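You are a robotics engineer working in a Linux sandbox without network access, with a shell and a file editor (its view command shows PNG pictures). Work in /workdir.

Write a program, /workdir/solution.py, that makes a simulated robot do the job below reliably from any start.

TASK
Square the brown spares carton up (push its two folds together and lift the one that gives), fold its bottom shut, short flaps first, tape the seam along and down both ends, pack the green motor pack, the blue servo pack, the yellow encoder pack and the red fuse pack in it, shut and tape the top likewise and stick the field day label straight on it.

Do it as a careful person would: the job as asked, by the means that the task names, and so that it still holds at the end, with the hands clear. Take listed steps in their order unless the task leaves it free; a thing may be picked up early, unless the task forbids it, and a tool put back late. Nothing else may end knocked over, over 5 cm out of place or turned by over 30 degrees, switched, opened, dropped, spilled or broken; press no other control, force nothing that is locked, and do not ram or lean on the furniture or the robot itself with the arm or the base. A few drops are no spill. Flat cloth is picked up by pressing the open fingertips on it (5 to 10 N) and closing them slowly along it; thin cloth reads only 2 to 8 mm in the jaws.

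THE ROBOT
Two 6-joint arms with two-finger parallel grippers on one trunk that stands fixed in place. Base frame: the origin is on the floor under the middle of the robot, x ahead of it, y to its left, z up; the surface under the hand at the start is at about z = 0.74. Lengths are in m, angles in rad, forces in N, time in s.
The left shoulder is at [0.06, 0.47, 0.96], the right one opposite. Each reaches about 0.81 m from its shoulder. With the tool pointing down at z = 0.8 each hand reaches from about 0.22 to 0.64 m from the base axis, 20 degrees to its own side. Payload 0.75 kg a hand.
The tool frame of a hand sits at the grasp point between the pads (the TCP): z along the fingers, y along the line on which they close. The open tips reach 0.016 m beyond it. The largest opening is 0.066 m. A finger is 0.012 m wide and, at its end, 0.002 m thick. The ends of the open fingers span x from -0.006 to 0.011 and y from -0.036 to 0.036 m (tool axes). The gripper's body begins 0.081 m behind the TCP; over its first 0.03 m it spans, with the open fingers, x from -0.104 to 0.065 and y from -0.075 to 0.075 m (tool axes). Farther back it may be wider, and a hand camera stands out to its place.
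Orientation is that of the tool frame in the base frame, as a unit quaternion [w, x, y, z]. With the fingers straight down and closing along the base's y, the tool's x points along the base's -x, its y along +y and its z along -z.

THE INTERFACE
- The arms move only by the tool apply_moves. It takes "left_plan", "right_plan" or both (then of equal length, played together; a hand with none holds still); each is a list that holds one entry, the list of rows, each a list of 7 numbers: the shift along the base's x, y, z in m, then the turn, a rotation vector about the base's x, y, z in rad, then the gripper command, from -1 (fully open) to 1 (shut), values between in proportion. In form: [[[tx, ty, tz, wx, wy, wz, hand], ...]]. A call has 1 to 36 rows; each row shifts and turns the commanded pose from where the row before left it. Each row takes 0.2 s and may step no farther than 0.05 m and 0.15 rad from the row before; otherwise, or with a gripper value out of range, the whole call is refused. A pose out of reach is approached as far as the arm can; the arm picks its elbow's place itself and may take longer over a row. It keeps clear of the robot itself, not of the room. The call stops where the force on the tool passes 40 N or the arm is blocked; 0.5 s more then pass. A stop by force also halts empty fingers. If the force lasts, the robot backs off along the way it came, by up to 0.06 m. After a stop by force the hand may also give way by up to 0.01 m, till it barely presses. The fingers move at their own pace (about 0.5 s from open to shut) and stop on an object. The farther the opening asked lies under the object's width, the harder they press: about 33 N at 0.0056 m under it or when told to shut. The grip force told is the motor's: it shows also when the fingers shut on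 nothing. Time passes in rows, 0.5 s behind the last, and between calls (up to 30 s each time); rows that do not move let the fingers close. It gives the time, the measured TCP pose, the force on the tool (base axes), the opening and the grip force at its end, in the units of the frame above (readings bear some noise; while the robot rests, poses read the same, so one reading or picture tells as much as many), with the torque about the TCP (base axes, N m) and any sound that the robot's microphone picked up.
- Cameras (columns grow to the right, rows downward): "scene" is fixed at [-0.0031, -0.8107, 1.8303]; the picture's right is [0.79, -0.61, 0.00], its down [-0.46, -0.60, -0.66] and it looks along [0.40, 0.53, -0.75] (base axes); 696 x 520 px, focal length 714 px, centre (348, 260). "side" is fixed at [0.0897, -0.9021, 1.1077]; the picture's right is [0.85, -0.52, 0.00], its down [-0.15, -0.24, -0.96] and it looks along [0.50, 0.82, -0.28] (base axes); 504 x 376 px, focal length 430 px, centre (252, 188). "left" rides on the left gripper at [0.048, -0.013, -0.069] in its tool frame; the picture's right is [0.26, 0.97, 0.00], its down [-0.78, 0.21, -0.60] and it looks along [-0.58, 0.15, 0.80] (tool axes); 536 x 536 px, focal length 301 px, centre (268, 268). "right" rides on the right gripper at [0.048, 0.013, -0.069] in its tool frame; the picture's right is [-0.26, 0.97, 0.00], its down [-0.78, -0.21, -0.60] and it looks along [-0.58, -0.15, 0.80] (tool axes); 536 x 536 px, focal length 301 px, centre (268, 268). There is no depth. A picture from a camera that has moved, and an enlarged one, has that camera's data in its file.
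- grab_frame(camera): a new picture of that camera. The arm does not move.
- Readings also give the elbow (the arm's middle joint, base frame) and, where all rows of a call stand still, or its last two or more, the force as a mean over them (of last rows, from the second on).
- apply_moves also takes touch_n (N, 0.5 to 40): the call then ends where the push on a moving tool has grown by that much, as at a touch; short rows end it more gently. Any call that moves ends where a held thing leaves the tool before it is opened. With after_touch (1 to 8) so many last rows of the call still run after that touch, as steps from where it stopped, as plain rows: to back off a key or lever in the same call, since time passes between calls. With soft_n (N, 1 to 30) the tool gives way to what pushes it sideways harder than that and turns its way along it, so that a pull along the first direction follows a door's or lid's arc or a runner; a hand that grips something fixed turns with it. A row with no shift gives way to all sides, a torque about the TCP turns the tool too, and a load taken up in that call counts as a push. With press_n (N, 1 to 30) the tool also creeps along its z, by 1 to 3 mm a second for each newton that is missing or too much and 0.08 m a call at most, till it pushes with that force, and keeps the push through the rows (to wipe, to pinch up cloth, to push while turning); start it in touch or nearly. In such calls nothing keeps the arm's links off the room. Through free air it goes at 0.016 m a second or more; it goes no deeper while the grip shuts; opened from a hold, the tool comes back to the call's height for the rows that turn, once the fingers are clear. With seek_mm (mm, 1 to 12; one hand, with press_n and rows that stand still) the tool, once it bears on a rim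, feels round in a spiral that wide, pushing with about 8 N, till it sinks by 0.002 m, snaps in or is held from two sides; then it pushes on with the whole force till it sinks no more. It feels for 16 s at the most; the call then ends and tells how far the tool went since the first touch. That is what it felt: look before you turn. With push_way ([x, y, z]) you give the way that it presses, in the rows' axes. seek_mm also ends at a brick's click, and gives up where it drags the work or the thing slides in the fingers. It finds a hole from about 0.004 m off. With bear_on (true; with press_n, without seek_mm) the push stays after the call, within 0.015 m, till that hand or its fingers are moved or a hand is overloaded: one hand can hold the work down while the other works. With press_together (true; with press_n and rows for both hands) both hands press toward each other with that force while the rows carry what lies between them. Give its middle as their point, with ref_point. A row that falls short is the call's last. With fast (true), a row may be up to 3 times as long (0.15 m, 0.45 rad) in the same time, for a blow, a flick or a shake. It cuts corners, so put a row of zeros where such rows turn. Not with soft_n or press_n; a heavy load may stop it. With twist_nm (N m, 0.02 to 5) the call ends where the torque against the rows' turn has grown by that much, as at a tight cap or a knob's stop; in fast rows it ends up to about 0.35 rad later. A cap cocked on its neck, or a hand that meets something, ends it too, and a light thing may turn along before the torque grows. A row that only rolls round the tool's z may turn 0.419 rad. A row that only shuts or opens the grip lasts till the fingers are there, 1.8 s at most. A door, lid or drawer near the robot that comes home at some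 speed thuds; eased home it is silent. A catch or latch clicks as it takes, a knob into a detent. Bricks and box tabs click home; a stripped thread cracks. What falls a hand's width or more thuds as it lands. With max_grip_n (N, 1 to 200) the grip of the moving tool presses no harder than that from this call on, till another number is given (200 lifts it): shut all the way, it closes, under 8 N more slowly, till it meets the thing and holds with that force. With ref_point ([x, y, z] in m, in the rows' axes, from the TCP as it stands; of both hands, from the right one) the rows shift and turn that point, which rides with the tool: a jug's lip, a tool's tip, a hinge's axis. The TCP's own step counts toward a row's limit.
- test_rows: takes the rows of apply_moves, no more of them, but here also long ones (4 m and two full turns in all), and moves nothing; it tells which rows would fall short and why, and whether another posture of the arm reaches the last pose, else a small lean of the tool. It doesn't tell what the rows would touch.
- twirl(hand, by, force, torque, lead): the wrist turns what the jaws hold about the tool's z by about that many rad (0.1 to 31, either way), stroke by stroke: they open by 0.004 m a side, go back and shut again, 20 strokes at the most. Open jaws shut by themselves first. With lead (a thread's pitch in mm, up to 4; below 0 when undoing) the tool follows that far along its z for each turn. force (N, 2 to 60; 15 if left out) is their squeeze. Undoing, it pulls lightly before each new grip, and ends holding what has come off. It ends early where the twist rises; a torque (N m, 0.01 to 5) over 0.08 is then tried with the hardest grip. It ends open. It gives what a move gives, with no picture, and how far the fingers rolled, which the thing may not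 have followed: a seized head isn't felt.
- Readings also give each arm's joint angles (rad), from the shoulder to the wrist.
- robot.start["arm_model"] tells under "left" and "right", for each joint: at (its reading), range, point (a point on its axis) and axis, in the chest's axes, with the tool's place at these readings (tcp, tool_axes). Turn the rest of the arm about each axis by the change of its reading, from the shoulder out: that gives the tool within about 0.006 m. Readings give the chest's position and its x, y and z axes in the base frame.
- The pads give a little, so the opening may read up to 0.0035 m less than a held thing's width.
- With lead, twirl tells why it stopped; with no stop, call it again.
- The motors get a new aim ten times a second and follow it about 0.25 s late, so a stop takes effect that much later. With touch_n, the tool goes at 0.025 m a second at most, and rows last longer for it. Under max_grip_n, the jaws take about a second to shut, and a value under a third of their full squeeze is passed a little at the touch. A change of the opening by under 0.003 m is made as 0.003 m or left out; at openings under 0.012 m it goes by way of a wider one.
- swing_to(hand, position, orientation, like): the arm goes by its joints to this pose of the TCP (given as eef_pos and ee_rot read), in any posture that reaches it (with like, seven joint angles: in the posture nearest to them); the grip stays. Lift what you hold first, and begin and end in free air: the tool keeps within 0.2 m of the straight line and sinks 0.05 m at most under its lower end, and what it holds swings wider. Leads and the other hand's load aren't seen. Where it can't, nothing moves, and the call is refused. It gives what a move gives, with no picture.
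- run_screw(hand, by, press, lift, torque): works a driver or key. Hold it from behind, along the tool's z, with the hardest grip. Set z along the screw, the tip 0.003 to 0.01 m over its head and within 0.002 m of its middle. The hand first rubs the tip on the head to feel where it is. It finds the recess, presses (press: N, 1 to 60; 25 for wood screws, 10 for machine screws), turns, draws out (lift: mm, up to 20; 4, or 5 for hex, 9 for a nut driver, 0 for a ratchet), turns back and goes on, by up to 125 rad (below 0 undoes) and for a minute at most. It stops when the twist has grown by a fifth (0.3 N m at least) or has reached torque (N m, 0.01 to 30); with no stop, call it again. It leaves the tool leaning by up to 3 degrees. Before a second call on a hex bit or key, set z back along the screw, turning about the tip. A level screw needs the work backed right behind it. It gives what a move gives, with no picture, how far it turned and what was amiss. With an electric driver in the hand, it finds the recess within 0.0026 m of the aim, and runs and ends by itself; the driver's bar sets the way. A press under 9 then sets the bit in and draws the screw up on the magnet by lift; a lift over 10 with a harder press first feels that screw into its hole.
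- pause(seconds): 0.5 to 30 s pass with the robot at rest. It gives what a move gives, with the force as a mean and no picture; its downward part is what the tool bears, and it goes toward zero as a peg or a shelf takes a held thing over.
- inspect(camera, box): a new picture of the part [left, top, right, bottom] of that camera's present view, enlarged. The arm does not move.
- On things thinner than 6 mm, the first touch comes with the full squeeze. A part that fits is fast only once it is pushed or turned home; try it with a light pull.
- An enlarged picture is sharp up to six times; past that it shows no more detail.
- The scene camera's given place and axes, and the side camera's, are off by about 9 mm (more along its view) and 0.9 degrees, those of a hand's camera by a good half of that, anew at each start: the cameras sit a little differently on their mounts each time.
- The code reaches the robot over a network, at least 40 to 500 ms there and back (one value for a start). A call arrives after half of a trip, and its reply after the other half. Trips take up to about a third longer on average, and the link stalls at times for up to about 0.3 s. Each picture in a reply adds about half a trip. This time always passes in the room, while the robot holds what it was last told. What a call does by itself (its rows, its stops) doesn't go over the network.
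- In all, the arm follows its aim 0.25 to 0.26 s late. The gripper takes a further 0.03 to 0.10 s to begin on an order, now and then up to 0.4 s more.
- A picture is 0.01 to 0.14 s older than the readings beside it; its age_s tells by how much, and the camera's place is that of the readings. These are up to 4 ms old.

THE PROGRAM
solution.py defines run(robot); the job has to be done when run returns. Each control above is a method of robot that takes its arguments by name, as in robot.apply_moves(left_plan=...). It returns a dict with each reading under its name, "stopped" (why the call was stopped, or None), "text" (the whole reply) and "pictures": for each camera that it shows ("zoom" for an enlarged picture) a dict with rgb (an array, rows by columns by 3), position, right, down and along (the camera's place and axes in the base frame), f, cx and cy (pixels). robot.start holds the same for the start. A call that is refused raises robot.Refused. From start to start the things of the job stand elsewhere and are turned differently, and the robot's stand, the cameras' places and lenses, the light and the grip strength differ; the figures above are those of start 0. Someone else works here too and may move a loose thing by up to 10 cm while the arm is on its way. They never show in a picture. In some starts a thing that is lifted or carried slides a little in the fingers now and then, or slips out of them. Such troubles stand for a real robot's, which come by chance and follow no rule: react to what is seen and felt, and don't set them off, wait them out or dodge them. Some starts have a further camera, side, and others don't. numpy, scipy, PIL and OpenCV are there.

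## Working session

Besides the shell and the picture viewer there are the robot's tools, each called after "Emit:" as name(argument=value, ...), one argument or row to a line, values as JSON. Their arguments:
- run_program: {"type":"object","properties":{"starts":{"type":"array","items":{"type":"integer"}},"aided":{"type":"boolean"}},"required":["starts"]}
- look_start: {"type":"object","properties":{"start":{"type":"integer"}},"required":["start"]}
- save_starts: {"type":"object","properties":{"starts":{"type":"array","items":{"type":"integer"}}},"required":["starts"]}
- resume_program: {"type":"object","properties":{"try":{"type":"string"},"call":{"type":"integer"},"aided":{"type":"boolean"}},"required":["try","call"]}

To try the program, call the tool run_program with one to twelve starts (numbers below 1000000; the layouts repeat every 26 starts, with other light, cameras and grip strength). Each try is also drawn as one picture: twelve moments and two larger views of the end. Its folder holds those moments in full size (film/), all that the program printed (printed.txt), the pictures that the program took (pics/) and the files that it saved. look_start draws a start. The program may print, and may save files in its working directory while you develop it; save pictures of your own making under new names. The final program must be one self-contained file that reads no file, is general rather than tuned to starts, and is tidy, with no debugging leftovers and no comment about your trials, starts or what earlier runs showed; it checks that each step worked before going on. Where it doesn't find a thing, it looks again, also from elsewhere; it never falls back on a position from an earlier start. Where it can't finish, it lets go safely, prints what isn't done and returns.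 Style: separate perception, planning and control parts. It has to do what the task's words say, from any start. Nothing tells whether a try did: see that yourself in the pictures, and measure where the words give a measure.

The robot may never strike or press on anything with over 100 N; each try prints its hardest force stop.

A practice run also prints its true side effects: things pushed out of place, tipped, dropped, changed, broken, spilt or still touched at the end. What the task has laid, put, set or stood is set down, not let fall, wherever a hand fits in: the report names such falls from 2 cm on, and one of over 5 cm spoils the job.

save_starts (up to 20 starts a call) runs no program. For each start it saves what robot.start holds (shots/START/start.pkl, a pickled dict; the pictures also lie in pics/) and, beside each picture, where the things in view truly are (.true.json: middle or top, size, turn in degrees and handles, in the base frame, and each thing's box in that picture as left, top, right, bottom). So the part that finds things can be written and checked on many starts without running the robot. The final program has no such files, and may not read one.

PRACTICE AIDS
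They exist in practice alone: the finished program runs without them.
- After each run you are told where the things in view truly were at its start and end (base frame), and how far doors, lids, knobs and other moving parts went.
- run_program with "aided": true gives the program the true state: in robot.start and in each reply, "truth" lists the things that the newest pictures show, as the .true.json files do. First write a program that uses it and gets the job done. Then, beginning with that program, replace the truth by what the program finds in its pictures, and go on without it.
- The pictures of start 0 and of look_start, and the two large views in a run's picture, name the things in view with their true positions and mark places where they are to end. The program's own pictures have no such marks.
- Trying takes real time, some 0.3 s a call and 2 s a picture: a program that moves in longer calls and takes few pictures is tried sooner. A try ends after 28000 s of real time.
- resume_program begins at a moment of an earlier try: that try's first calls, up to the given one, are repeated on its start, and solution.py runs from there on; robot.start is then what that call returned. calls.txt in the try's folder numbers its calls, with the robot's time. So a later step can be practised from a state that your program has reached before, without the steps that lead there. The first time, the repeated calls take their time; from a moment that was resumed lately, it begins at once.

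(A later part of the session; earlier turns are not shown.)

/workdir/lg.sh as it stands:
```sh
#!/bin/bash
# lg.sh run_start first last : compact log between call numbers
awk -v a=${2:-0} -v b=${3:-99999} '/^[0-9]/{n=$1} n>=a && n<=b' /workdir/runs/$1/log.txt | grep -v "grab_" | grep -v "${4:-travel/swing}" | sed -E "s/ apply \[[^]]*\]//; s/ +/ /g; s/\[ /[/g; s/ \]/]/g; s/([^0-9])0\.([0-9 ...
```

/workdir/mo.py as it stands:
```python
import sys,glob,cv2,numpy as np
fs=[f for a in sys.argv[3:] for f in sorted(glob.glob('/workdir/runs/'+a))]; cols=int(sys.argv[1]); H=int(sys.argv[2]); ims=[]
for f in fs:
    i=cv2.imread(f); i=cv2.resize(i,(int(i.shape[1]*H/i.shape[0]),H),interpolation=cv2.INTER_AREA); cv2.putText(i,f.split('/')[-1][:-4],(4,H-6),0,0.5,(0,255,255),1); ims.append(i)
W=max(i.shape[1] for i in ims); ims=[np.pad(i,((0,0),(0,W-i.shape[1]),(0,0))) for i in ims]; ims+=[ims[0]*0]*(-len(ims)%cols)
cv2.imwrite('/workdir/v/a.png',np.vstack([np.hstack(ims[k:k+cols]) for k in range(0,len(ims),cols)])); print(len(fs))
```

```bash
cd /workdir && cat src/b_things.py src/g_rig.py src/h_hands.py
```

```text
# ======================================================================
# The things of the job
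# ======================================================================

TABLE = 0.74


class Block:
    """A box with its middle at a pose."""

    SIGNS = np.array(list(itertools.product((-0.5, 0.5), repeat=3)))

    def __init__(self, pose, size):
        self.pose, self.size = pose, np.array(size, float)

    @classmethod
    def spanning(cls, frame, *ranges):
        return cls(frame * Pose(np.mean(ranges, 1)), np.ptp(ranges, 1))

    def corners(self):
        return self.pose(self.SIGNS * self.size)

    def blocks(self):
        return [self]

    def pieces(self):
        return [self.corners()]

    def surface(self):
        """Points all over its faces."""
        steps = np.stack(np.meshgrid(*(np.linspace(-0.5, 0.5, 2 + int(s / 0.035)) for s in self.size)), -1)
        return self.pose(steps[np.abs(steps).max(-1) == 0.5] * self.size)

    def spun(self, quarters):
        """The same box, with its frame turned about z."""
        return Block(self.pose * flat_pose(0, 0, 0, quarters * math.pi / 2), self.size[[quarters % 2, 1 - quarters % 2, 2]])

    def distance(self, points):
        """How far points are outside the box; negative inside."""
        beyond = np.abs(self.pose.inv()(points)) - self.size / 2
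        return np.linalg.norm(np.maximum(beyond, 0), axis=-1) + np.minimum(beyond.max(-1), 0)


def standing_on(level, size, x, y, yaw):
    return Block(flat_pose(x, y, level + size[2] / 2, yaw), size)


def drum(frame, x, y, radius, low, high):
    """Points round an upright cylinder."""
    return frame([vec(x, y, z) + radius * heading(k * math.pi / 12) for k in range(24) for z in (low, high)])


PACKS = {"green": (0.096, 0.042, 0.040), "blue": (0.062, 0.046, 0.034),
         "yellow": (0.054, 0.048, 0.038), "red": (0.066, 0.038, 0.024)}

# The carton: its walls between the creases, and its flaps. The short flaps hinge a little nearer the middle.
LONG, SHORT, TALL, FLAP, BOARD = 0.22, 0.15, 0.102, 0.075, 0.0035
INSET, FLOOR = 0.004, 2 * BOARD
STAY = 0.6  # the part of a bend that stays in a crease
FLAT = 0.03  # the angle of the short walls as it comes
END, SIDE = LONG / 2 + BOARD, SHORT / 2 + BOARD  # from the standing carton's middle to its outer faces


class Sleeve:
    """The lying carton, with its short walls raised by an angle.

    Its frame is on the table under the long wall that lies on it: x runs to the fold that lifts, y to the top end.
    """

    def __init__(self, frame, angle=FLAT):
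        self.frame, self.angle = frame, angle
        self.rise = SHORT * vec(math.cos(angle), 0, math.sin(angle))
        self.middle = frame * Pose(X * self.rise[0] / 2)

    @classmethod
    def flat(cls, x, y, yaw):
        return cls(flat_pose(x, y, TABLE, yaw) * Pose(-X * SHORT / 2))

    def pieces(self):
        """The corners of its walls and of its flaps."""
        half = LONG / 2 + BOARD * math.sin(self.angle)
        return [self.frame([vec(x, y, z) + k * self.rise for x in (-length, length) for y in (-width, width)
                            for z in (0, 2 * BOARD + 0.001) for k in (0, 1)])
                for length, width in ((half, TALL / 2), (half - 0.003, TALL / 2 + FLAP - 0.001))]

    def blocks(self):
        across = (-TALL / 2 - FLAP, TALL / 2 + FLAP)
        return ([Block.spanning(self.frame * Pose(k * self.rise), (-END, END), across, (0, 2 * BOARD)) for k in (0, 1)]
                + [Block.spanning(self.frame * Pose((x, 0, BOARD), turn(Y, -self.angle)), (0, SHORT), across, (-BOARD, BOARD))
                   for x in (-LONG / 2, LONG / 2)])


SHORT_FLAPS, LONG_FLAPS = slice(0, 2), slice(2, 4)


class Carton:
    """The standing carton. Its frame is on the table under its middle: x across the seam, y along it.

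    The upper flaps' angles (0 upright, a quarter turn shut) are those at +y, -y, +x and -x.
    """

    def __init__(self, frame, inverted, flaps):
        self.frame, self.inverted, self.flaps = frame, inverted, np.array(flaps, float)
        self.hinge = TALL + (FLAP if inverted else BOARD / 2)
        self.top = self.hinge + BOARD / 2

    def moved(self, frame):
        return Carton(frame, self.inverted, self.flaps)

    def folded(self, *degrees):
        return Carton(self.frame, self.inverted, np.radians(degrees))

    def holds(self, block):
        return bool(self.blocks()[0].distance(block.pose.p) < 0)

    def blocks(self):
        """Its body, and its upper flaps."""
        parts = [Block.spanning(self.frame, (-SIDE, SIDE), (-END, END), (0, self.hinge))]
        for k, angle in enumerate(self.flaps):
            reach, width, height = (END, SHORT, self.hinge - INSET) if k < 2 else (SIDE, LONG, self.hinge)
            hinge = (self.frame * flat_pose(0, 0, height, rad((90, -90, 0, 180)[k]))
                     * Pose((reach - BOARD / 2, 0, 0), turn(Y, -angle)))
            parts.append(Block.spanning(hinge, (-BOARD / 2, BOARD / 2), (-width / 2, width / 2), (0, FLAP)))
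        return parts

    def pieces(self):
        return [block.corners() for block in self.blocks()]


# The tape gun in its own frame, as it lies: x from the handle to the roller, z up along the roll's axis.
GUN_LEVEL = 0.029
GUN_WEIGHT, GUN_BALANCE = 4.5, vec(0.025, 0.005, 0)
GUN_HUB = vec(0.0345, 0.008, 0)
GUN_ROLLER, ROLLER_RADIUS = vec(0.1415, -0.0505, 0), 0.012


class Gun:
    def __init__(self, frame):
        self.frame = frame
        self.handle = Block.spanning(frame, (-0.153, -0.027), (-0.0265, -0.008), (-0.017, 0.017))

    def roll(self):
        return drum(self.frame, *GUN_HUB[:2], 0.054, -0.024, 0.024)

    def blocks(self):
        return [self.handle, Block.spanning(self.frame, (-0.03, 0.088), (-0.046, 0.062), (-0.029, 0.029)),
                Block.spanning(self.frame, (0.08, 0.154), (-0.063, -0.02), (-0.029, 0.029))]

    def pieces(self):
        """Its red parts."""
        return [drum(self.frame, *GUN_HUB[:2], 0.0365, 0.026, 0.027), self.handle.corners()]


# The label in its own frame: x runs from its free end to the end that sticks on the feeder.
LABEL = (0.093, 0.062, 0.0)
FEEDER_HEIGHT = 0.075


class Feeder:
    def __init__(self, frame):
        self.frame = frame  # that of the label which it offers

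    def blocks(self):
        return [Block.spanning(self.frame, (-0.022, 0.096), (-0.045, 0.045), (-FEEDER_HEIGHT, 0)),
                Block.spanning(self.frame, (-LABEL[0] / 2, 0), (-LABEL[1] / 2, LABEL[1] / 2), (-0.035, 0))]

    def pieces(self):
        return [Block(self.frame, LABEL).corners()]


# Each thing has blocks, which cover it, and convex pieces, which show in its colour.
COLOURS = {**{name: name for name in PACKS}, "carton": "brown", "gun": "red", "feeder": "white"}
TITLES = {**{name: name + " pack" for name in PACKS}, "carton": "carton", "gun": "tape gun", "feeder": "label"}


def middle(thing):
    return np.concatenate(thing.pieces()).mean(0)


# ======================================================================
# Control: moving the arms
# ======================================================================

ROW_TIME = 0.2


class Arm:
    """One arm: turns true tool poses into commands that make up for its offsets, sag and friction."""

    def __init__(self, side, start):
        self.side = side
        self.model = ArmModel(start["arm_model"][side], np.array(start["chest position"], float))
        self.offsets = np.zeros(6)  # true joint angles less the readings
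        self.jaws = -1.0
        self.weight, self.balance = 0.0, np.zeros(3)  # of what it holds, in the tool frame
        self.update(start)
        self.hold()

    def update(self, reply):
        w, x, y, z = reply[self.side + "_ee_rot"]
        self.reported = Pose(reply[self.side + "_eef_pos"], Rotation.from_quat([x, y, z, w]).as_matrix())
        self.read = np.array(reply[self.side + "_joint angles"], float)[self.model.used]
        self.force = np.array(reply[self.side + "_ft_force"], float)
        self.gap = float(reply[self.side + "_finger_gap"])

    def correct(self, offsets):
        self.offsets = offsets
        self.model.limits = self.model.ranges + np.column_stack([np.maximum(offsets, 0), np.minimum(offsets, 0)])

    @property
    def q(self):
        return self.read + self.offsets

    @property
    def pose(self):
        return self.model.chain(self.q)[0]

    def hold(self):
        """Take over the robot's own state after a stop: it aims at where it stands."""
        self.aim, self.sent, self.wanted = self.pose, self.reported, self.read
        self.lead, self.trim = np.zeros(6), np.zeros(6)

    def track(self, poses):
        track = self.model.follow(poses, self.q)
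        if track is None or self.model.room(track) < 0:
            raise Trouble("a move of the %s arm is out of reach" % self.side)
        return track

    def bearing_load(self, pose, q):
        """The joint angles to aim at for the hand to be at a pose, whose true joint angles are q."""
        return q - self.offsets + self.model.give(q, pose.pushing(Z * self.weight, pose(self.balance)).load)

    def row(self, pose, q):
        wanted = self.bearing_load(pose, q) + self.trim
        self.lead = np.clip(self.lead + 10 * (wanted - self.wanted), -JOINT_FRICTION, JOINT_FRICTION)
        command = self.model.chain(wanted + self.lead)[0]
        step = np.r_[command.p - self.sent.p, to_rotvec(command.R @ self.sent.R.T)]
        step[:3] *= min(1.0, 0.0495 / max(norm(step[:3]), 1e-9))
        step[3:] *= min(1.0, 0.149 / max(norm(step[3:]), 1e-9))
        self.sent = Pose(self.sent.p + step[:3], from_rotvec(step[3:]) @ self.sent.R)
        self.aim, self.wanted = pose, wanted
        return [float(v) for v in step] + [self.jaws]

    @property
    def aimed(self):
        return self.track([self.aim])[0]


class Rig:
    """Both arms. Goals are true tool poses, given as {side: pose or list of poses}."""

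    def __init__(self, robot):
        self.robot = robot
        self.arms = {s: Arm(s, robot.start) for s in SIDES}

    def __getitem__(self, side):
        return self.arms[side]

    def note(self, reply, sides):
        """Take in the reply to a call in which these hands took part."""
        for arm in self.arms.values():
            arm.update(reply)
        if reply["stopped"]:
            for side in sides:
                self[side].hold()
            raise Trouble(reply["stopped"])
        return reply

    def jump(self, side, q):
        """Let the robot go to these near joint angles by its own way; its aim is known from then on."""
        arm = self[side]
        aim = arm.model.chain(q)[0]
        wanted, like = arm.bearing_load(aim, q), np.zeros(7)
        like[arm.model.used] = wanted
        command = arm.model.chain(wanted)[0]
        x, y, z, w = Rotation.from_matrix(command.R).as_quat()
        self.note(self.robot.swing_to(hand=side, position=command.p.tolist(), orientation=[w, x, y, z], like=like.tolist()),
                  [side])
        arm.hold()
        arm.aim, arm.sent, arm.wanted = aim, command, wanted

    def take_over(self, side):
        self.jump(side, self[side].q)

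    def play(self, paths):
        """Send each hand's poses, one a row."""
        tracks = {s: list(zip(poses, self[s].track(poses))) for s, poses in paths.items()}
        for first in range(0, max(len(t) for t in tracks.values()), 36):
            plans = {s + "_plan": [[self[s].row(*step) for step in t[first:first + 36]]] for s, t in tracks.items()}
            if "out of reach" in self.note(self.robot.apply_moves(**plans), tracks)["text"]:
                for side in tracks:
                    self.take_over(side)
                raise Trouble("a move fell short")

    def go(self, paths, speed=0.15, spin=0.6):
        """Move through waypoints along straight lines; the hands reach their n-th waypoints together."""
        paths = {s: [self[s].aim] + (p if isinstance(p, list) else [p]) for s, p in paths.items()}
        legs = max(len(p) for p in paths.values()) - 1
        paths = {s: p + [p[-1]] * (legs + 1 - len(p)) for s, p in paths.items()}
        steps = {s: [] for s in paths}
        for i in range(legs):
            seconds = 0.0
            for s, p in paths.items():
                distance, angle = p[i].gap(p[i + 1])
                seconds = max(seconds, distance / speed, angle / spin, norm(p[i + 1].load - p[i].load) / 12)
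                if distance > 0.05:
                    self[s].trim = np.zeros(6)
            rows = max(1, math.ceil(seconds / ROW_TIME - 1e-6))
            for s, p in paths.items():
                steps[s] += [p[i].toward(p[i + 1], k / rows) for k in range(1, rows + 1)]
        self.play(steps)

    def set_jaws(self, side, gap):
        jaws = float(np.clip(1 - 2 * gap / MAX_GAP, -1, 1))
        if jaws != self[side].jaws:
            self[side].jaws = jaws
            self.play({side: [self[side].aim]})

    def settle(self, sides, tolerance=0.0015, tries=2):
        """In free air, bring the hands onto their aims by making up for what the joints still miss."""
        for _ in range(tries):
            late = [self[s] for s in sides if self[s].pose.gap(self[s].aim)[0] > tolerance]
            for arm in late:
                arm.trim = arm.trim + np.clip(arm.aimed - arm.q, -0.03, 0.03)
            if late:
                self.play({arm.side: [arm.aim] for arm in late})

    def swing(self, goals, speed=0.22, spin=0.7):
        """Go to joint angles. The robot's own planner takes a wrist through its straight posture."""
        starts, rows = {}, 0
        for side, goal in goals.items():
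            arm = self[side]
            arm.trim = np.zeros(6)
            stops = arm.model.stops(arm.aimed, goal)
            if len(stops) > 2:
                self.swing({side: stops[1]}, speed, spin)
                self.jump(side, stops[2])
            starts[side] = arm.aimed
            probe = [arm.model.chain(q)[0] for q in np.linspace(starts[side], goal, 13)]
            seconds = 12 * max(max(np.divide(a.gap(b), (speed, spin))) for a, b in zip(probe, probe[1:]))
            rows = max(rows, math.ceil(seconds / ROW_TIME - 0.01))
        if rows:
            self.play({s: [self[s].model.chain(q)[0] for q in np.linspace(starts[s], goals[s], rows + 1)[1:]] for s in goals})

    def pause(self, seconds):
        self.note(self.robot.pause(seconds=seconds), SIDES)


class Eyes:
    """Takes pictures and places them with the calibration."""

    def __init__(self, robot, rig):
        self.robot, self.rig = robot, rig
        self.calibration = Calibration({side: rig[side].model for side in SIDES})
        self.gains = {}

    def view(self, camera):
        return View(self.robot.grab_frame(camera=camera)["pictures"][camera], camera, self.rig.arms.get(camera))

    def read(self, view, hiding=None):
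        """The view as a sight, without what lies behind the hiding balls."""
        self.calibration.place(view)
        if hiding is not None:
            view.cover(hiding)
        return Sight(view, self.gains[view.camera])

    def calibrate(self, views):
        if self.calibration.fit(views) > 0.003:
            raise Trouble("the pictures don't agree well enough to calibrate the arms")
        for camera in Calibration.CAMERAS:
            self.gains[camera] = white_balance([view for view in views if view.camera == camera])
        for side in SIDES:
            self.rig[side].correct(self.calibration.offsets(side))
            self.rig.take_over(side)
        return [self.read(view) for view in views]


def part(move, first, last=None):
    """Some of a move's waypoints."""
    return {side: path[first:last] for side, path in move.paths.items()}


class Hands:
    """Takes the hands about the room on clear ways."""

    def __init__(self, rig, planner):
        self.rig, self.planner = rig, planner
        self.held = dict.fromkeys(SIDES)  # balls that cover what each hand holds, in its tool frame

    def balls(self, side):
        return self.planner.balls(side, [self.rig[side].aim], self.rig[side].gap, self.held[side])

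    def travel(self, side, path, gap=None, other_stays=False):
        """Bring a hand to the start of a path, in the posture that suits all of it. The other hand makes way."""
        arm, held = self.rig[side], self.held[side]
        margin, goal = arm.model.rate(path, arm.aimed)
        if margin < -0.2:
            raise Trouble("a move of the %s arm is out of reach" % side)
        widest = arm.gap if gap is None or held is not None else max(arm.gap, gap)

        def route():
            return self.planner.route(side, arm.aimed, goal, widest, held, self.balls(OTHER[side]))

        if np.abs(goal - arm.aimed).max() > 0.002:
            if not other_stays and (apart(self.planner.balls(side, along(path), widest, held), self.balls(OTHER[side])) < 0.05
                                    or not self.planner.can(route)):
                self.rest(OTHER[side])
            for q in route():
                self.rig.swing({side: q}, spin=0.7 if held is None else 0.4)
        if gap is not None and held is None:
            self.rig.set_jaws(side, gap)

    def begin(self, move):
        for k, (side, path) in enumerate(move.paths.items()):
            there = self.rig[side].aim.gap(path[0])[0] < 0.02
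            self.travel(side, path, move.gap, k > 0 or there and len(move.paths) > 1)

    def rest(self, side):
        self.travel(side, [self.planner.home(side)], other_stays=True)

    def hold(self, side, thing=None, grip=None, weight=0.0, balance=(0, 0, 0)):
        """Note what a hand holds from now on: a thing in its own frame, and the hand's pose in that frame."""
        arm = self.rig[side]
        self.held[side] = None if thing is None else swept(outline(thing), [grip.inv()])
        arm.weight, arm.balance = weight, np.zeros(3) if thing is None else grip.inv()(balance)

    def withdraw(self, side):
        """Draw a hand out of whatever it is doing: a little back, and up."""
        arm = self.rig[side]
        here = arm.pose
        inward = unit((arm.model.shoulder - here.p) * (1, 1, 0))
        rise = max(SAFE_LEVEL - 0.05 - here.p[2], 0)
        for height, back in ((rise, 0), (rise, 0.04), (rise / 2, 0.04), (0, 0)) if rise else ():
            drawn = here.shifted(-here.R[:, 2] * 0.025)
            path = [here, drawn, drawn.shifted(Z * height + inward * back)]
            if self.planner.can(arm.track, along(path)):
                self.rig.go({side: path}, speed=0.08)
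                break
        self.rig.take_over(side)


class Scout:
    """Keeps the planner's world up to date by looking at it."""

    def __init__(self, eyes, hands):
        self.eyes, self.hands, self.rig, self.planner = eyes, hands, hands.rig, hands.planner

    def sights(self, cameras):
        """Pictures from where the cameras are now."""
        return [self.eyes.read(self.eyes.view(camera), np.concatenate(
            [self.hands.balls(side) for side in SIDES if side != camera])) for camera in cameras]

    def look(self, target, sides, distance, around=0, slant=35):
        """Pictures of a target by those of these hands that get to see it, from their shoulders' side or so far round."""
        sights = []
        for side in sides:
            view = side, target, distance, bearing(self.rig[side].model.shoulder - target) + rad(around), slant
            if self.hands.held[side] is None and self.planner.can(self.planner.watch, *view):
                self.hands.begin(self.planner.watch(*view))
                sights += self.sights([side])
        return sights

    def look_at_end(self, side):
        """A picture of the end of the carton that is toward a hand, and of its top."""
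        carton = self.planner.world.things["carton"]
        target = carton.frame((0, SIGN[side] * END, carton.top - 0.01))
        self.hands.begin(self.planner.watch(side, target, 0.24, bearing(target - carton.frame.p), 45))
        return self.sights([side])[0]

    def look_inside(self, name):
        """Find the open carton anew from right above, and a pack if it is in there."""
        world = self.planner.world
        sights = [sight for around in (70, -20)
                  for sight in self.look(world.things["carton"].frame(Z * 0.05), ["right"], 0.29, around, 12)]
        carton = self.locate("carton", sights=sights)
        tops = [block.corners()[:, 2].max() for block in world.packed.values()]
        block = find_pack(sights, name, TABLE + vec(FLOOR, *tops))
        return block if block and carton.holds(block) else None

    def sweep(self):
        """Pictures of the whole table."""
        sights = []
        for side, y in (("left", 0.4), ("left", 0.2), ("left", 0), ("right", -0.1), ("right", -0.35), ("right", -0.6)):
            for x, around in ((0.36, 25), (0.54, -25)):
                sights += self.look(vec(x, y, TABLE), [side], 0.36, around)
        return sights + self.sights(["scene"])

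    def survey(self):
        """Calibrate the arms and the cameras, and find everything."""
        rig, views = self.rig, []
        for side in SIDES:
            rig.take_over(side)
            rig.set_jaws(side, MAX_GAP)
        for k, poses in enumerate(zip(*(surveying(side, rig[side].model.shoulder) for side in SIDES))):
            rig.swing({side: rig[side].model.rate([pose], rig[side].aimed)[1] for side, pose in zip(SIDES, poses)})
            views += [self.eyes.view(camera) for camera in SIDES + ("scene",) * (k in (0, len(SURVEY) - 1))]
        sights = self.eyes.calibrate(views)
        if self.chart(sights):
            missing = self.chart(sights + self.sweep())
            if missing:
                raise Trouble("not to be seen: " + ", ".join(TITLES[name] for name in missing))

    def chart(self, sights):
        """Make the world from these pictures; returns the names of the things that they don't show."""
        things = {name: thing for name in COLOURS if (thing := self.find(sights, name))}
        edge = table_edge(sights)
        known = [block for thing in things.values() for block in thing.blocks()]
        self.planner.world = World(edge, things, clutter(sights, edge, known))
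        return [name for name in COLOURS if name not in things]

    @staticmethod
    def find(sights, name, guess=None):
        if name in PACKS:
            return find_pack(sights, name)
        if name != "carton":
            return find_gun(sights) if name == "gun" else find_feeder(sights)
        if guess is None:
            return find_flat_carton(sights)
        return find_sleeve(sights, guess) if isinstance(guess, Sleeve) else find_carton(sights, guess)

    def locate(self, name, sides=None, sights=()):
        """Find a thing anew: in the pictures given, then from near where it was, then all over the table."""
        things, sights = self.planner.world.things, list(sights)
        target = middle(things[name])
        sides = sides or (SIDES if name == "carton" else ["left" if target[1] > -0.03 else "right"])
        distance = 0.4 if name == "carton" else 0.3
        looks = [functools.partial(self.look, target, sides, distance + more, around)
                 for more, around in ((0, 0), (0.06, 50), (0.06, -50))]
        for look in [list] * bool(sights) + looks + [self.sweep]:
            sights += look()
            thing = sights and self.find(sights, name, things[name])
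            if name in PACKS and isinstance(things["carton"], Carton):
                if things["carton"].holds(thing) if thing else look is looks[0]:
                    thing = self.look_inside(name)
            if thing:
                things[name] = thing
                return thing
        raise Trouble("the %s is not to be seen" % TITLES[name])

    def stays(self, name, sides):
        """Whether a thing that these hands have come to is where it was taken to be. If not, it is found anew."""
        before = self.planner.world.things[name]
        sights = self.sights([side for side in sides if self.hands.held[side] is None])
        if name not in PACKS and shown_in_place(sights + self.sights(["scene"]), COLOURS[name], before):
            return True
        now = self.locate(name, sights=sights if name in PACKS else ())
        return norm(middle(now) - middle(before)) < 0.015
```

```bash
cd /workdir && cat src/d_see.py; cat src/y_dev.py; cat exp/q4.py exp/full.py
```

```text
# ======================================================================
# Perception: colours and shapes
# ======================================================================

MAT_COLOUR = vec(112, 140, 139)

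# Hue (degrees), its tolerance and the least saturation, in the plane of log(red/green) and log(blue/green).
HUES = {"green": (214, 16, 0.33), "blue": (132, 26, 0.27), "yellow": (275, 12, 0.45), "red": (353, 24, 0.38),
        "brown": (299, 30, 0.17), "orange": (295, 16, 0.62), "mat": (183, 24, 0.09)}


def ramp(values, width):
    return np.clip(0.5 + values / width, 0, 1)


def white_balance(views):
    """The gains that give the mat its usual colour in these pictures of one camera."""
    pixels = np.concatenate([view.rgb[::4, ::4][view.clear[::4, ::4] > 0] for view in views]) + 2.0
    red, blue = np.log(pixels[:, [0, 2]] / pixels[:, [1]]).T
    mat = (np.abs(red + 0.23) < 0.14) & (np.abs(blue) < 0.15) & (pixels[:, 1] > 70)
    return MAT_COLOUR / np.median(pixels[mat], 0) if mat.sum() > 200 else np.ones(3)


class Sight:
    """A placed picture, read as how far each pixel is of each colour. Only the maps that were used last are kept."""

    def __init__(self, view, gains):
        self.view, self.gains = view, gains.astype(np.float32)

    @functools.lru_cache(10)
    def tones(self):
        """Each pixel's hue, saturation and light."""
        rgb = (cv2.GaussianBlur(self.view.rgb.astype(np.float32), (0, 0), 0.7) + 2) * self.gains
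        red, blue = np.log(rgb[..., 0] / rgb[..., 1]), np.log(rgb[..., 2] / rgb[..., 1])
        return np.degrees(np.arctan2(blue, red)), np.hypot(red, blue), rgb.max(2) / float(MAT_COLOUR.max())

    @property
    def saturation(self):
        return self.tones()[1]

    @property
    def light(self):
        return self.tones()[2]

    @functools.lru_cache(20)
    def colour(self, name):
        hues, saturation, light = self.tones()
        if name == "white":
            share = ramp(0.16 - saturation, 0.06) * ramp(light - 1.25, 0.2)
        elif name == "bench":
            share = ramp(0.07 - saturation, 0.03) * ramp(0.3 - np.abs(light - 1.0), 0.1)
        else:
            hue, tolerance, least = HUES[name]
            share = (ramp(tolerance - np.abs(wrap(hues - hue, 360)), 8) * ramp(saturation - least, least / 2)
                     * ramp(light - 0.2, 0.1))
            if name == "mat":
                share *= ramp(0.42 - saturation, 0.06) * ramp(light - 0.4, 0.1)
        return (share * self.view.clear).astype(np.float32)

    @functools.lru_cache(32)
    def evidence(self, name):
        """From 1 where a thing of this colour shows, to -1 where the table does. Print on it counts half."""
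        own, mat = self.colour(name), self.colour("mat")
        if name == "white":
            own = cv2.morphologyEx(own, cv2.MORPH_CLOSE, np.ones((9, 9)))
        elif name in PACKS:
            own = np.maximum(own, 0.5 * enclosed(own > 0.5) * (1 - mat))
        against = np.maximum(np.maximum(mat, 0.5 * self.colour("bench")), 0.25)
        signed = (own - against * np.clip(1 - 2 * own, 0, 1) ** 0.5) * self.view.clear
        return cv2.GaussianBlur(signed.astype(np.float32), (0, 0), 1.3)


def enclosed(mask):
    """The convex hulls of a mask's patches."""
    hulls = np.zeros(mask.shape, np.uint8)
    joined = cv2.morphologyEx(mask.astype(np.uint8), cv2.MORPH_CLOSE, np.ones((5, 5)))
    for outline in cv2.findContours(joined, cv2.RETR_EXTERNAL, cv2.CHAIN_APPROX_SIMPLE)[0]:
        cv2.fillConvexPoly(hulls, cv2.convexHull(outline), 1)
    return hulls


def silhouette(view, pieces):
    """What convex pieces cover in a picture: the slices of their window and a mask of it."""
    local = [view.pose.inv()(points) for points in pieces]
    outlines = [view.centre + view.f * p[:, :2] / np.maximum(p[:, 2:], 0.004) for p in local if p[:, 2].max() > 0.01]
    every = np.concatenate(outlines or [np.zeros((1, 2))])
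    low, high = (np.clip(corner, 0, view.clear.shape[::-1]).astype(int) for corner in (every.min(0), every.max(0) + 2))
    mask = np.zeros((high - low)[::-1], np.uint8)
    if mask.size:
        for outline in outlines:
            cv2.fillConvexPoly(mask, cv2.convexHull(((outline - low) * 16).astype(np.int32)), 1, shift=4)
    return (slice(low[1], high[1]), slice(low[0], high[0])), mask


def covered(sights, pieces, image):
    """The sum over all pictures of image(sight) within the pieces' silhouette."""
    total = 0.0
    for sight in sights:
        window, mask = silhouette(sight.view, pieces)
        if mask.size:
            total += float(np.einsum("ij,ij->", image(sight)[window], mask))
    return total


def share(sights, pieces, image):
    """The mean of image(sight) over the pieces' silhouettes."""
    return covered(sights, pieces, image) / max(covered(sights, pieces, lambda s: s.view.clear.astype(np.float32)), 50)


def best_sights(sights, pieces, count):
    """The pictures that show most of the pieces."""
    areas = [covered([sight], pieces, lambda s: s.view.clear.astype(np.float32)) for sight in sights]
    return [sights[k] for k in np.argsort(areas)[::-1][:count] if areas[k] > 100]


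def climb(score, start, steps, halvings=5):
    """Pattern search for the values with the best score."""
    best, steps = np.array(start, float), np.array(steps, float)
    top = score(best)
    for _ in range(halvings + 1):
        for _ in range(12):
            before = best
            for step in np.diag(steps):
                for trial in (best + step, best - step):
                    if (value := score(trial)) > top:
                        best, top = trial, value
                        break
            if best is before:
                break
            if (value := score(2 * best - before)) > top:
                best, top = 2 * best - before, value
        steps = steps / 2
    return best


def fit_shape(sights, colour, shape, start, steps, count=6):
    """The values for which shape(values), a list of convex pieces, covers the colour best; and how well (0 to 1)."""
    sights = best_sights(sights, shape(start), count)
    values = climb(lambda v: covered(sights, shape(v), lambda s: s.evidence(colour)), start, steps)
    return values, share(sights, shape(values), lambda s: s.evidence(colour))


# The part of the table that the arms can reach, as a frame and its half sizes.
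WORK_AREA = flat_pose(0.48, -0.1, TABLE, 0), 0.28, 0.75


def seen_from_above(sights, points, image):
    """The mean of image(sight) at points over the pictures that show them, and the number of those."""
    total, count = np.zeros(points.shape[:2]), np.zeros(points.shape[:2])
    for sight in sights:
        view = sight.view
        way = view.pose.p - points
        shown = view.sample(points, view.clear) * (way[..., 2] > 0.3 * np.linalg.norm(way, axis=2))
        shown = shown * (way @ view.pose.R[:, 2] < 0)
        total += shown * view.sample(points, image(sight))
        count += shown
    return total / np.maximum(count, 1), count


def likely_places(sights, colour, size, height, count=3, step=0.004):
    """Where a rectangle of this colour may lie at a height over the table: the best (x, y, yaw)."""
    area, half_x, half_y = WORK_AREA
    points = grid(area.shifted(Z * height), half_x, half_y, step)
    mean, shown = seen_from_above(sights, points, lambda s: s.evidence(colour))
    mean = (mean * shown / (shown + 0.5)).astype(np.float32)
    near = np.minimum(*(np.hypot(points[..., 0] - 0.06, points[..., 1] - y) for y in (0.47, -0.47))) < 0.76
    half = step * round((norm(size[:2]) / 2 + 0.015) / step)
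    cells = grid(Pose(), half, half, step)
    yaws, scores = np.radians(np.arange(-90, 90, 7.5)), []
    for yaw in yaws:
        distance = Block(flat_pose(0, 0, 0, yaw), (size[0], size[1], 1)).distance(cells)
        inside, ring = distance < 0, (distance > 0.005) & (distance < 0.015)
        scores.append(cv2.filter2D(mean, -1, inside / inside.sum())
                      - 0.7 * cv2.filter2D(np.maximum(mean, 0), -1, ring / ring.sum()))
    score, turned, places = np.max(scores, 0) * near * (points[..., 0] < 0.7), np.argmax(scores, 0), []
    while len(places) < count and score.max() > 0.1:
        cell = np.unravel_index(score.argmax(), score.shape)
        places.append((*points[cell][:2], yaws[turned[cell]]))
        score[np.linalg.norm(points - points[cell], axis=2) < 0.7 * size[0]] = 0
    return places


# ======================================================================
# Perception: the things. Each finder returns None where the pictures don't show its thing.
# ======================================================================


def find_pack(sights, name, levels=(TABLE,)):
    """The pack as a block that lies at one of these levels, on whichever face; the block's x is its longer side."""
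    a, b, c = PACKS[name]
    found = []
    for level in levels:
        for place in likely_places(sights, name, (a, b), level - TABLE + c / 2, 5):
            near = best_sights(sights, [standing_on(level, (a, b, c), *place).corners()], 5)
            fits = []
            for (size, favour), spun in itertools.product((((a, b, c), 1.0), ((a, c, b), 0.92), ((b, c, a), 0.9)), range(4)):
                values, _ = fit_shape(near, name, lambda v: [standing_on(level, size, *v).corners()],
                                      place + Z * spun * math.pi / 4, (0.006, 0.006, 0.15))
                block = standing_on(level, size, *values)
                fits.append((favour * covered(near, [block.corners()], lambda s: s.evidence(name)), block))
            amount, block = max(fits, key=lambda fit: fit[0])
            quality = share(near, [block.corners()], lambda s: s.evidence(name))
            printed = share(near, [block.corners()], lambda s: s.view.clear * ramp(0.3 - s.saturation, 0.1)
                            * ramp(s.light - 0.6, 0.2) * (1 - s.colour("mat")))
            if quality > 0.3 and printed > 0.1:
                found.append((amount if len(levels) > 1 else quality, block))
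    return max(found, key=lambda fit: fit[0])[1] if found else None


def find_flat_carton(sights):
    """The flat carton. The slits between its upper flaps tell which way round it lies."""
    def fitted(start):
        return fit_shape(sights, "brown", lambda v: Sleeve.flat(*v).pieces(), start, (0.008, 0.008, 0.06), 8)

    for place in likely_places(sights, "brown", (LONG + SHORT, TALL + 2 * FLAP), 0.005, 2, 0.008):
        values, quality = fitted(place)
        if quality > 0.7:
            values = min((values, values + Z * math.pi), key=lambda v: slit_light(sights, Sleeve.flat(*v).frame))
            return Sleeve.flat(*fitted(values)[0])
    return None


def slit_light(sights, frame):
    darkest = []
    for y in (-0.09, 0.09):
        points = grid(frame * Pose((SHORT - LONG / 2, y, 0.01)), 0.012, 0.02, 0.001)
        mean, shown = seen_from_above(sights, points, lambda s: s.light)
        if shown.min() > 0:
            darkest.append(mean.mean(0).min() / np.median(mean))
    return min(darkest, default=1.0)


def find_sleeve(sights, guess):
    """The lying carton near a guess."""
    def sleeve(v):
        angle = float(np.clip(v[3], FLAT, rad(135)))
        return Sleeve(flat_pose(*v[:2], TABLE, v[2]) * Pose(-X * SHORT / 2 * math.cos(angle)), angle)

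    starts = [Sleeve(guess.frame, angle) for angle in (FLAT, rad(35), rad(88))]
    fits = [fit_shape(sights, "brown", lambda v: sleeve(v).pieces(), (*start.middle.p[:2], start.frame.yaw, start.angle),
                      (0.012, 0.012, 0.08, 0.15)) for start in starts]
    values, quality = max(fits, key=lambda fit: covered(sights, sleeve(fit[0]).pieces(), lambda s: s.evidence("brown")))
    return sleeve(values) if quality > 0.6 else None


def find_carton(sights, guess):
    """The standing carton near a guess. Flaps that its outline doesn't show keep about their guessed angles."""
    def carton(v):
        return Carton(flat_pose(*v[:2], TABLE, v[2]), guess.inverted, np.minimum(v[3:], math.pi / 2))

    def fitted(start):
        return fit_shape(sights, "brown", lambda v: carton(v).pieces(), start, (0.012, 0.012, 0.08) + (0.15,) * 4)

    def score(v):
        return covered(sights, carton(v).pieces(), lambda s: s.evidence("brown"))

    sights = best_sights(sights, guess.pieces(), 6)
    values, quality = fitted((*guess.frame.p[:2], guess.frame.yaw, *guess.flaps))
    for flap in np.eye(7)[3:]:
        trial = max((values + flap * (rad(angle) - values) for angle in range(-90, 91, 20)), key=score)
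        if score(trial) > 1.01 * score(values):
            values, quality = fitted(trial)
    return carton(values) if quality > 0.6 else None


def find_gun(sights):
    """The lying tape gun, from its red hub and handle."""
    def gun(v):
        return Gun(flat_pose(*v[:2], TABLE + GUN_LEVEL, v[2]) * Pose(-GUN_HUB))

    found = []
    for x, y, _ in likely_places(sights, "red", (0.065, 0.065), GUN_LEVEL + 0.026, 4):
        roll = [drum(Pose((x, y, TABLE)), 0, 0, 0.054, 0, 0.054)]
        near = best_sights(sights, roll, 6)
        if share(near, roll, lambda s: s.colour("orange")) > 0.25:
            yaw = max(np.radians(range(0, 360, 6)),
                      key=lambda yaw: covered(near, gun((x, y, yaw)).pieces(), lambda s: s.colour("red")))
            found.append(fit_shape(near, "red", lambda v: gun(v).pieces(), (x, y, yaw), (0.004, 0.004, 0.05)))
    values, quality = max(found, key=lambda fit: fit[1], default=(None, 0))
    return gun(values) if quality > 0.45 else None


def find_held_gun(sights, guess):
    """The tape gun in the hand near a guess. It can tip and slide only along the faces that the jaws hold."""
    def gun(v):
        return Gun(guess.frame * Pose((v[0], 0, v[1]), turn(Y, v[2])))

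    def score(v):
        return (covered(sights, gun(v).pieces(), lambda s: s.evidence("red"))
                + covered(sights, [gun(v).roll()], lambda s: s.evidence("orange")))

    found = gun(max((climb(score, (0, 0, tip), (0.004, 0.004, 0.03)) for tip in (-0.12, 0, 0.12)), key=score))
    return found if share(sights, found.pieces(), lambda s: s.colour("red")) > 0.25 else None


def find_feeder(sights):
    """The feeder with its label; its dark top shows beyond the label's stuck end."""
    level = TABLE + FEEDER_HEIGHT
    found = []
    for place in likely_places(sights, "white", LABEL, FEEDER_HEIGHT, 5):
        (x, y, yaw), quality = fit_shape(sights, "white", lambda v: [standing_on(level, LABEL, *v).corners()], place,
                                         (0.004, 0.004, 0.08))
        for frame in (flat_pose(x, y, level, yaw + k) for k in (0, math.pi)):
            beyond = grid(frame * Pose((0.068, 0, 0)), 0.012, 0.025, 0.004)
            dark = seen_from_above(sights, beyond, lambda s: ramp(0.7 - s.light, 0.2))[0].mean()
            if quality > 0.45 and dark > 0.6:
                found.append((quality + dark, Feeder(frame)))
    return max(found, key=lambda fit: fit[0])[1] if found else None


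def tape_shown(sight, carton, side):
    """Whether tape, which is of a fuller colour than the card beside it, covers one half of the seam and its end."""
    stations = [(y, 0) for y in (0.01, 0.04, 0.07, 0.1)] + [(END, -0.015), (END, -0.03)]
    points = carton.frame([[(x, SIGN[side] * y, carton.top + z) for x in (-0.056, -0.048, -0.006, 0.006, 0.048, 0.056)]
                           for y, z in stations])
    fullness = sight.view.sample(points, cv2.blur(sight.saturation, (5, 5)))
    fullness[sight.view.sample(points, sight.view.clear) == 0] = np.nan
    return bool((np.fmin(*fullness[:, 2:4].T) - np.fmin.reduce(fullness[:, [0, 1, 4, 5]], 1) > 0.15).all())


def shown_in_place(sights, colour, thing):
    """Whether the pictures show a thing where it is taken to be, and no better anywhere near by."""
    pivot = Pose(middle(thing))
    pieces = [pivot.inv()(piece) for piece in thing.pieces()]

    def shape(v):
        return [(pivot * flat_pose(*v[:2], 0, v[2]))(piece) for piece in pieces]

    near = best_sights(sights, thing.pieces(), 3)
    best = fit_shape(near, colour, shape, (0, 0, 0), (0.02, 0.02, 0.1))[1]
    return share(near, thing.pieces(), lambda s: s.evidence(colour)) > max(0.3, best - 0.12)


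def table_edge(sights):
    """The x of the table's front edge."""
    points = grid(flat_pose(0.32, -0.1, TABLE, 0), 0.14, 0.35, 0.002)
    mat = seen_from_above(sights, points, lambda s: s.colour("mat"))[0] > 0.3
    return float(np.percentile(points[0, mat.argmax(1), 0][mat.any(1)], 30))


def clutter(sights, edge, known, step=0.01):
    """Points that fill whatever stands on the table besides the known blocks: the room that no picture sees through."""
    area, half_x, half_y = WORK_AREA
    ground = grid(area, half_x, half_y, step / 2)
    bare = seen_from_above(sights, ground, lambda s: np.maximum(s.colour("mat"), s.colour("bench")))[0]
    taken = (bare < 0.3) & (ground[..., 0] > edge + 0.012)
    for block in known:
        level = np.dstack([ground[..., :2], np.full(taken.shape, block.pose.p[2])])
        taken &= block.distance(level) > 0.012 + 0.3 * block.size[2]
    taken = cv2.morphologyEx(taken.astype(np.uint8), cv2.MORPH_OPEN, np.ones((2, 2)))

    @functools.cache
    def clear_through(sight):
        """How sure it is that the table shows, in per cent."""
        pixels = np.dstack(np.meshgrid(*map(np.arange, sight.light.shape[::-1])))
        cells = (sight.view.on_level(pixels, TABLE) - ground[0, 0])[..., :2] * (1, -1) / (step / 2)
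        behind = cv2.remap(bare, cells.astype(np.float32), None, cv2.INTER_NEAREST) > 0.5
        return (100 * (sight.colour("mat") > 0.85) + 30 * sight.colour("bench") * behind).astype(np.uint8)

    columns, points = ground[::2, ::2][taken[::2, ::2] > 0][None], []
    for height in np.arange(0, 0.28, step):
        if columns.size:
            points.append(columns[0] + Z * height)
            through, count = seen_from_above(sights, columns + Z * (height + step), clear_through)
            columns = columns[:, (count * through)[0] < 80]
    return np.concatenate(points or [np.zeros((1, 3))])


# ---------------------------------------------------------------- development helpers
import pickle, json, os, glob, io, time, traceback
np.set_printoptions(precision=3, suppress=True, linewidth=170)
_G = globals()


class _P(pickle.Pickler):
    def persistent_id(self, o):
        if isinstance(o, type) and _G.get(o.__name__) is o and o.__module__ == Pose.__module__: return o.__name__
        if isinstance(o, Tap): return '@robot'


def dumps(o):
    b = io.BytesIO(); _P(b).dump(o); return b.getvalue()


def loads(b, robot=None):
    class U(pickle.Unpickler):
        def persistent_load(self, k): return robot if k == '@robot' else _G[k]
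    return U(io.BytesIO(b)).load()


class Tap:
    """Wraps the robot; logs every call and keeps the newest truth."""
    def __init__(self, robot):
        self._r = robot; self.start = robot.start; self.Refused = robot.Refused
        self.truth = {}; self.n = 0; self.k = 0; self.job = None; self.last = robot.start; self.log = open('log.txt', 'w')
        self._take(robot.start)
    def _take(self, r):
        self.fresh = set()
        for t in r.get('truth') or []:
            k = t['name'].replace('brown spares ', ''); self.truth[k] = t; self.fresh.add(k)
        if 'left_eef_pos' in r: self.last = r
    def say(self, *a):
        self.log.write('# ' + ' '.join(str(x) for x in a) + '\n'); self.log.flush()
    def __getattr__(self, name):
        f = getattr(self._r, name)
        def call(**k):
            try: r = f(**k)
            except self.Refused as e:
                self.say('REFUSED', name, e); raise
            self.n += 1; self._take(r)
            o = {a: b for a, b in k.items() if not a.endswith('_plan') and a not in ('position', 'orientation', 'like')}
            n = [(a[0], len(b[0])) for a, b in k.items() if a.endswith('_plan')]
            who = [f.name for f in traceback.extract_stack()[:-1] if f.name not in ('play', 'go', 'run', '<module>', 'call', 'wrapped')][-3:]
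            s = '%d %s %s%s t=%s %s' % (self.n, name[:5], n or '', o or '', self.last.get('time_s'), '/'.join(who))
            if r.get('stopped'): s += ' STOP=' + str(r['stopped'])
            if 'left_eef_pos' in r and name != 'grab_frame':
                for h in SIDES:
                    if self.job and (h + '_plan' in k or k.get('hand') == h or name == 'pause'):
                        a = self.job.rig[h]; q = np.array(r[h + '_joint angles'])[a.model.used] + a.offsets; m = a.model.chain(q)[0]
                        s += ' |%s p%s e%s f%s g%.0f' % (h[0], m.p, ((m.p - a.aim.p) * 1000).round().astype(int), np.round(r[h + '_ft_force']).astype(int), 1000 * r[h + '_finger_gap'])
                extra = [l for l in r['text'].split('\n') if not l.startswith(('time_s', 'left_', 'right_', 'chest', 'truth', 'left joints', 'right joints', 'stops so far')) and l.strip()]
                if extra: s += ' || ' + '; '.join(extra)[:400]
            self.log.write(s + '\n'); self.log.flush()
            return r
        return call


def snap(tap, name, cam='scene', centre=None, size=0.5):
    """Saves a picture, enlarged about a point if one is given."""
    if centre is None:
        p = tap.grab_frame(camera=cam)['pictures'][cam]
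    else:
        c = tap.cams[cam]; d = np.array(centre) - c['position']; z = d @ c['along']
        u, v = c['cx'] + c['f'] * (d @ c['right']) / z, c['cy'] + c['f'] * (d @ c['down']) / z
        W, H = 2 * c['cx'], 2 * c['cy']; w = min(W, c['f'] * size / z) / 2; h = w * H / W
        u = min(max(u, w), W - w); v = min(max(v, h), H - h)
        p = tap.inspect(camera=cam, box=[int(u - w), int(v - h), int(u + w), int(v + h)])['pictures']['zoom']
    im = np.ascontiguousarray(p['rgb'][..., ::-1]); im = (255 * (im / 255.) ** 0.75).astype(np.uint8)
    cv2.putText(im, name, (5, 20), 0, 0.7, (0, 255, 255), 2)
    cv2.imwrite('s_%03d_%s.png' % (tap.n, name), im)
    return p


fp = lambda F: '(%.3f %.3f %.1f)' % (*F.p[:2], math.degrees(F.yaw))


def describe(t):
    if isinstance(t, Sleeve): return 'sleeve%s %.0f' % (fp(t.frame), math.degrees(t.angle))
    if isinstance(t, Carton): return 'carton%s %s %s' % (fp(t.frame), 'inv' if t.inverted else 'up', np.degrees(t.flaps).round())
    if isinstance(t, Block): return 'block%s h%.3f' % (fp(t.pose), t.size[2])
    return 'None' if t is None else fp(t.frame)


def true_carton(tap):
    T = tap.truth; s = ''
    if 'carton inside' in tap.fresh: s += ' in %s y%s t%s' % (T['carton inside']['top'], T['carton inside']['yaw'], T['carton inside'].get('tilt'))
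    for k in sorted(T):
        if 'now' in T[k] and k in tap.fresh: s += ' %s=%d' % (''.join(w[0] for w in k.split()[1:3]), T[k]['now'])
    return s


def gunstate(job, tap, tag=''):
    """In-hand error of the gun from truth."""
    a = job.rig['right']; tap.grab_frame(camera='right'); t = tap.truth['red tape gun']; G = a.pose * job.in_hand[1].grip.inv()
    c, h = G.inv()(np.array(t['centre'])), G.inv()(np.array(t['handles'][0])); d = c - h
    tap.say(tag, 'gun c', (c * 1000).round(), 'pitch %.1f pry %.1f' % (math.degrees(math.atan2(d[2], d[0])), math.degrees(math.atan2(d[1], d[0]) - math.atan2(0.0173, 0.0937))), '' if 'red tape gun' in tap.fresh else 'stale')


def ends(job, tap):
    """Close pictures of both ends of the carton."""
    c = job.carton
    for side in SIDES:
        way = SIGN[side] * c.frame.R[:, 1]; target = c.frame((0, SIGN[side] * END, c.top - 0.02))
        opts = [(0.01 * abs(sl - 55) + 0.005 * abs(a), Move({side: [watching(target, turn(Z, rad(a)) @ way, 0.24, sl)]}, MAX_GAP)) for sl in (35, 45, 55, 65) for a in (0, 20, -20, 40, -40)]
        job.hands.begin(choose(opts, job.planner.margins, 'look')); snap(tap, 'end', side)


def after(job, name, extra):
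    """Runs extra() after each call of a Job method."""
    f = getattr(Job, name)
    def g(self, *a):
        r = f(self, *a); extra(); return r
    setattr(Job, name, g)


def dev_run(robot, until=None, hook=None, state=None):
    tap = Tap(robot); first = 0
    if isinstance(state, dict): state = state[int(os.getcwd().split('start')[-1])]
    if state:
        fn, = glob.glob('/workdir/runs/%s_start*/state_*_%s.pkl' % tuple(state.split(':'))) if '_' not in state else glob.glob('/workdir/runs/%s/state_*_%s.pkl' % tuple(state.split(':')))
        first, job, tap.cams, tap.n, truth, last = loads(open(fn, 'rb').read(), tap); tap.truth = {**truth, **tap.truth}; tap.last = last
        if not hasattr(job.planner.world, 'packed'): job.planner.world.packed = job.packed; first = first - (first > 4) - (first > 13)
    else:
        tap.cams = {c: {k: v for k, v in p.items() if k != 'rgb'} for c, p in robot.start['pictures'].items()}; job = Job(tap)
    tap.job = job; _G['TAP'] = tap

    def logged(name):
        f = _G[name]
        def wrapped(sights, *a):
            if 'pack' in name: tap.say('levels', a[1:])  if a[1:] else None
            t0 = time.process_time(); r = f(sights, *a)
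            tap.say(name, a[0] if a and isinstance(a[0], str) else '', describe(r) if not isinstance(r, Pose) else (r.p, np.degrees(to_rotvec(r.R))), '%.1fs' % (time.process_time() - t0),
                    ('TRUE' + true_carton(tap)) if 'carton' in name or 'sleeve' in name else '')
            if len(sights) < 8: open('f_%03d_%s.pkl' % (tap.n, name), 'wb').write(dumps(([(s.view, job.eyes.gains[s.view.camera]) for s in sights], a, r)))
            return r
        _G[name] = wrapped
    for name in [n for n in _G if n.startswith('find_')]: logged(name)
    init = Trouble.__init__
    def trouble(self, *a):
        Exception.__init__(self, *a)
        if 'choose' not in [f.name for f in traceback.extract_stack()[-2:]]: tap.say('TROUBLE', *a)
    Trouble.__init__ = trouble
    now = [first]
    def dump():
        last = {k: v for k, v in tap.last.items() if k in ('time_s',)}
        open('state_%02d_%d.pkl' % (now[0], tap.n), 'wb').write(dumps((now[0], job, tap.cams, tap.n, tap.truth, last)))
    approach = Job.approach
    def dumping(self, *a):
        if not glob.glob('state_*_%d.pkl' % tap.n): dump()
        return approach(self, *a)
    Job.approach = dumping
    if hook and hook(job, tap): return job
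    for i, (words, step) in enumerate(job.steps()):
        if i < first: continue
        now[0] = i
        for f in glob.glob('state_*_%d.pkl' % tap.n): os.remove(f)
        dump()
        if i == until: print('until', tap.n, tap.last['time_s']); return job
        tap.say('STEP', i, words, tap.n)
        if not job.attempt(words, step): print('FAILED at', i, tap.n); return job
    print('done', tap.n, tap.last['time_s'])
    return job
def hook(job,tap):
    p=Rig.pause
    def pause(self,s):
        p(self,s); snap(tap,'hold','scene',job.carton.frame((0,0,0.15)),0.5); tap.say('held',true_carton(tap))
    Rig.pause=pause
    e=Job.expect
    def expect(self,sides,tol,c):
        if 'jam' in c: tap.grab_frame(camera='scene'); tap.say(true_carton(tap))
        e(self,sides,tol,c)
    Job.expect=expect
    try: job.fold()
    except Trouble as e: print(e); snap(tap,'fail','scene',job.carton.frame((0,0,0.15)),0.5)
    return True
def run(robot):
    dev_run(robot, hook=hook, state='085_start0:188')
def hook(job,tap):
    after(job,'meet',lambda: tap.say('met',describe(job.carton),job.rig['right'].force))
    for n in ('bend','finish','carry'): after(job,n,lambda: snap(tap,'c','scene',job.carton.frame((0,0,0.1)),0.5))
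    f=Scout.look_at_end
    def g(self,side):
        s=f(self,side); cv2.imwrite('s_%03d_end.png'%tap.n,s.view.rgb[...,::-1]); return s
    Scout.look_at_end=g
    r=Job.recover; n=[0]
    def rec(self):
        snap(tap,'fail','scene'); n[0]+=1
        if n[0]>5: raise SystemExit
        r(self)
    Job.recover=rec
def run(robot):
    try: dev_run(robot, hook=hook)
    except SystemExit: pass
```

```bash
cd /workdir && ls runs | tail -5; W=170 ./lg.sh 088_start0 180 300 "travel/s\|settle\|inspe"; ls runs/088_start0; python3 mo.py 2 420 "088_start0/s_*.png"
```

```text
085_start7
085_start9
086_start9
087_start0
088_start0
# find_carton carton(.397 -.179 30.9) inv [24. 4. 1. 2.] .2s TRUE in [.392, -.173, .911] y-60.0 tNone bb=0 bw=92 fb=0 ft=0 lb=0 lt=0 lw=87 rb=0 rw=87
200 306s spread/bend/reach |l p[.416 -.095 .986] e[1 1 0] f[2 -4 3] g0 |r p[.312 -.148 .989] e[0 -1 1] f[0 1 1] g0
203 309s fold/spread/bend |l p[.428 -.087 .992] e[-6 -4 4] f[-7 4 -2] g0 |r p[.29 -.159 .988] e[-2 -1 -2] f[7 4 0] g0
# in [.385, -.191, .911] y-69.0 tNone bb=-9 bt=0 bw=82 fb=-9 ft=0 lb=0 lw=97 rb=0 rw=97
205 310s fold/spread/bend |l p[.438 -.08 .986] e[-9 -4 -2] f[-4 -4 3] g0 |r p[.276 -.17 .986] e[-3 -4 -5] f[8 6 0] g0
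# in [.381, -.198, .911] y-69.0 tNone bb=-23 bt=0 bw=79 fb=-18 ft=0 lb=0 lw=100 rb=0 rw=100
207 311s fold/spread/bend |l p[.447 -.074 .977] e[-13 -7 -7] f[-1 -10 3] g0 |r p[.265 -.178 .983] e[-1 -3 -4] f[9 6 3] g0
# in [.378, -.198, .911] y-67.0 tNone bb=-42 bt=-1 bw=81 fb=-26 ft=1 lb=0 lw=98 rb=0 rw=98
209 pause {'seconds': 3} 315s bend/pause/pause |l p[.457 -.067 .976] e[-3 0 -8] f[0 -8 3] g0 |r p[.264 -.178 .983] e[-2 -3 -4] f[7 4 3] g0
# held in [.378, -.197, .911] y-67.0 tNone bb=-51 bt=-1 bw=82 fb=-27 ft=1 lb=0 lw=97 rb=0 rw=97
211 317s fold/spread/bend |l p[.427 -.087 1.07] e[-3 -1 2] f[-5 7 -2] g0 |r p[.297 -.158 1.069] e[2 -2 0] f[2 0 -2] g0
# find_carton carton(.362 -.195 31.6) inv [-13. 1. -22. 0.] .2s TRUE in [.36, -.197, .911] y-60.0 tNone bb=-23 bw=88 fb=-11 ft=1 lb=0 lt=0 lw=91 rb=0 rw=91
# TROUBLE a long flap doesn't stay out
calls.txt
f_192_find_carton.pkl
f_217_find_carton.pkl
film
film.png
log.txt
pics
printed.txt
s_210_hold.png
s_218_fail.png
solution.py
state_04_192.pkl
2
```

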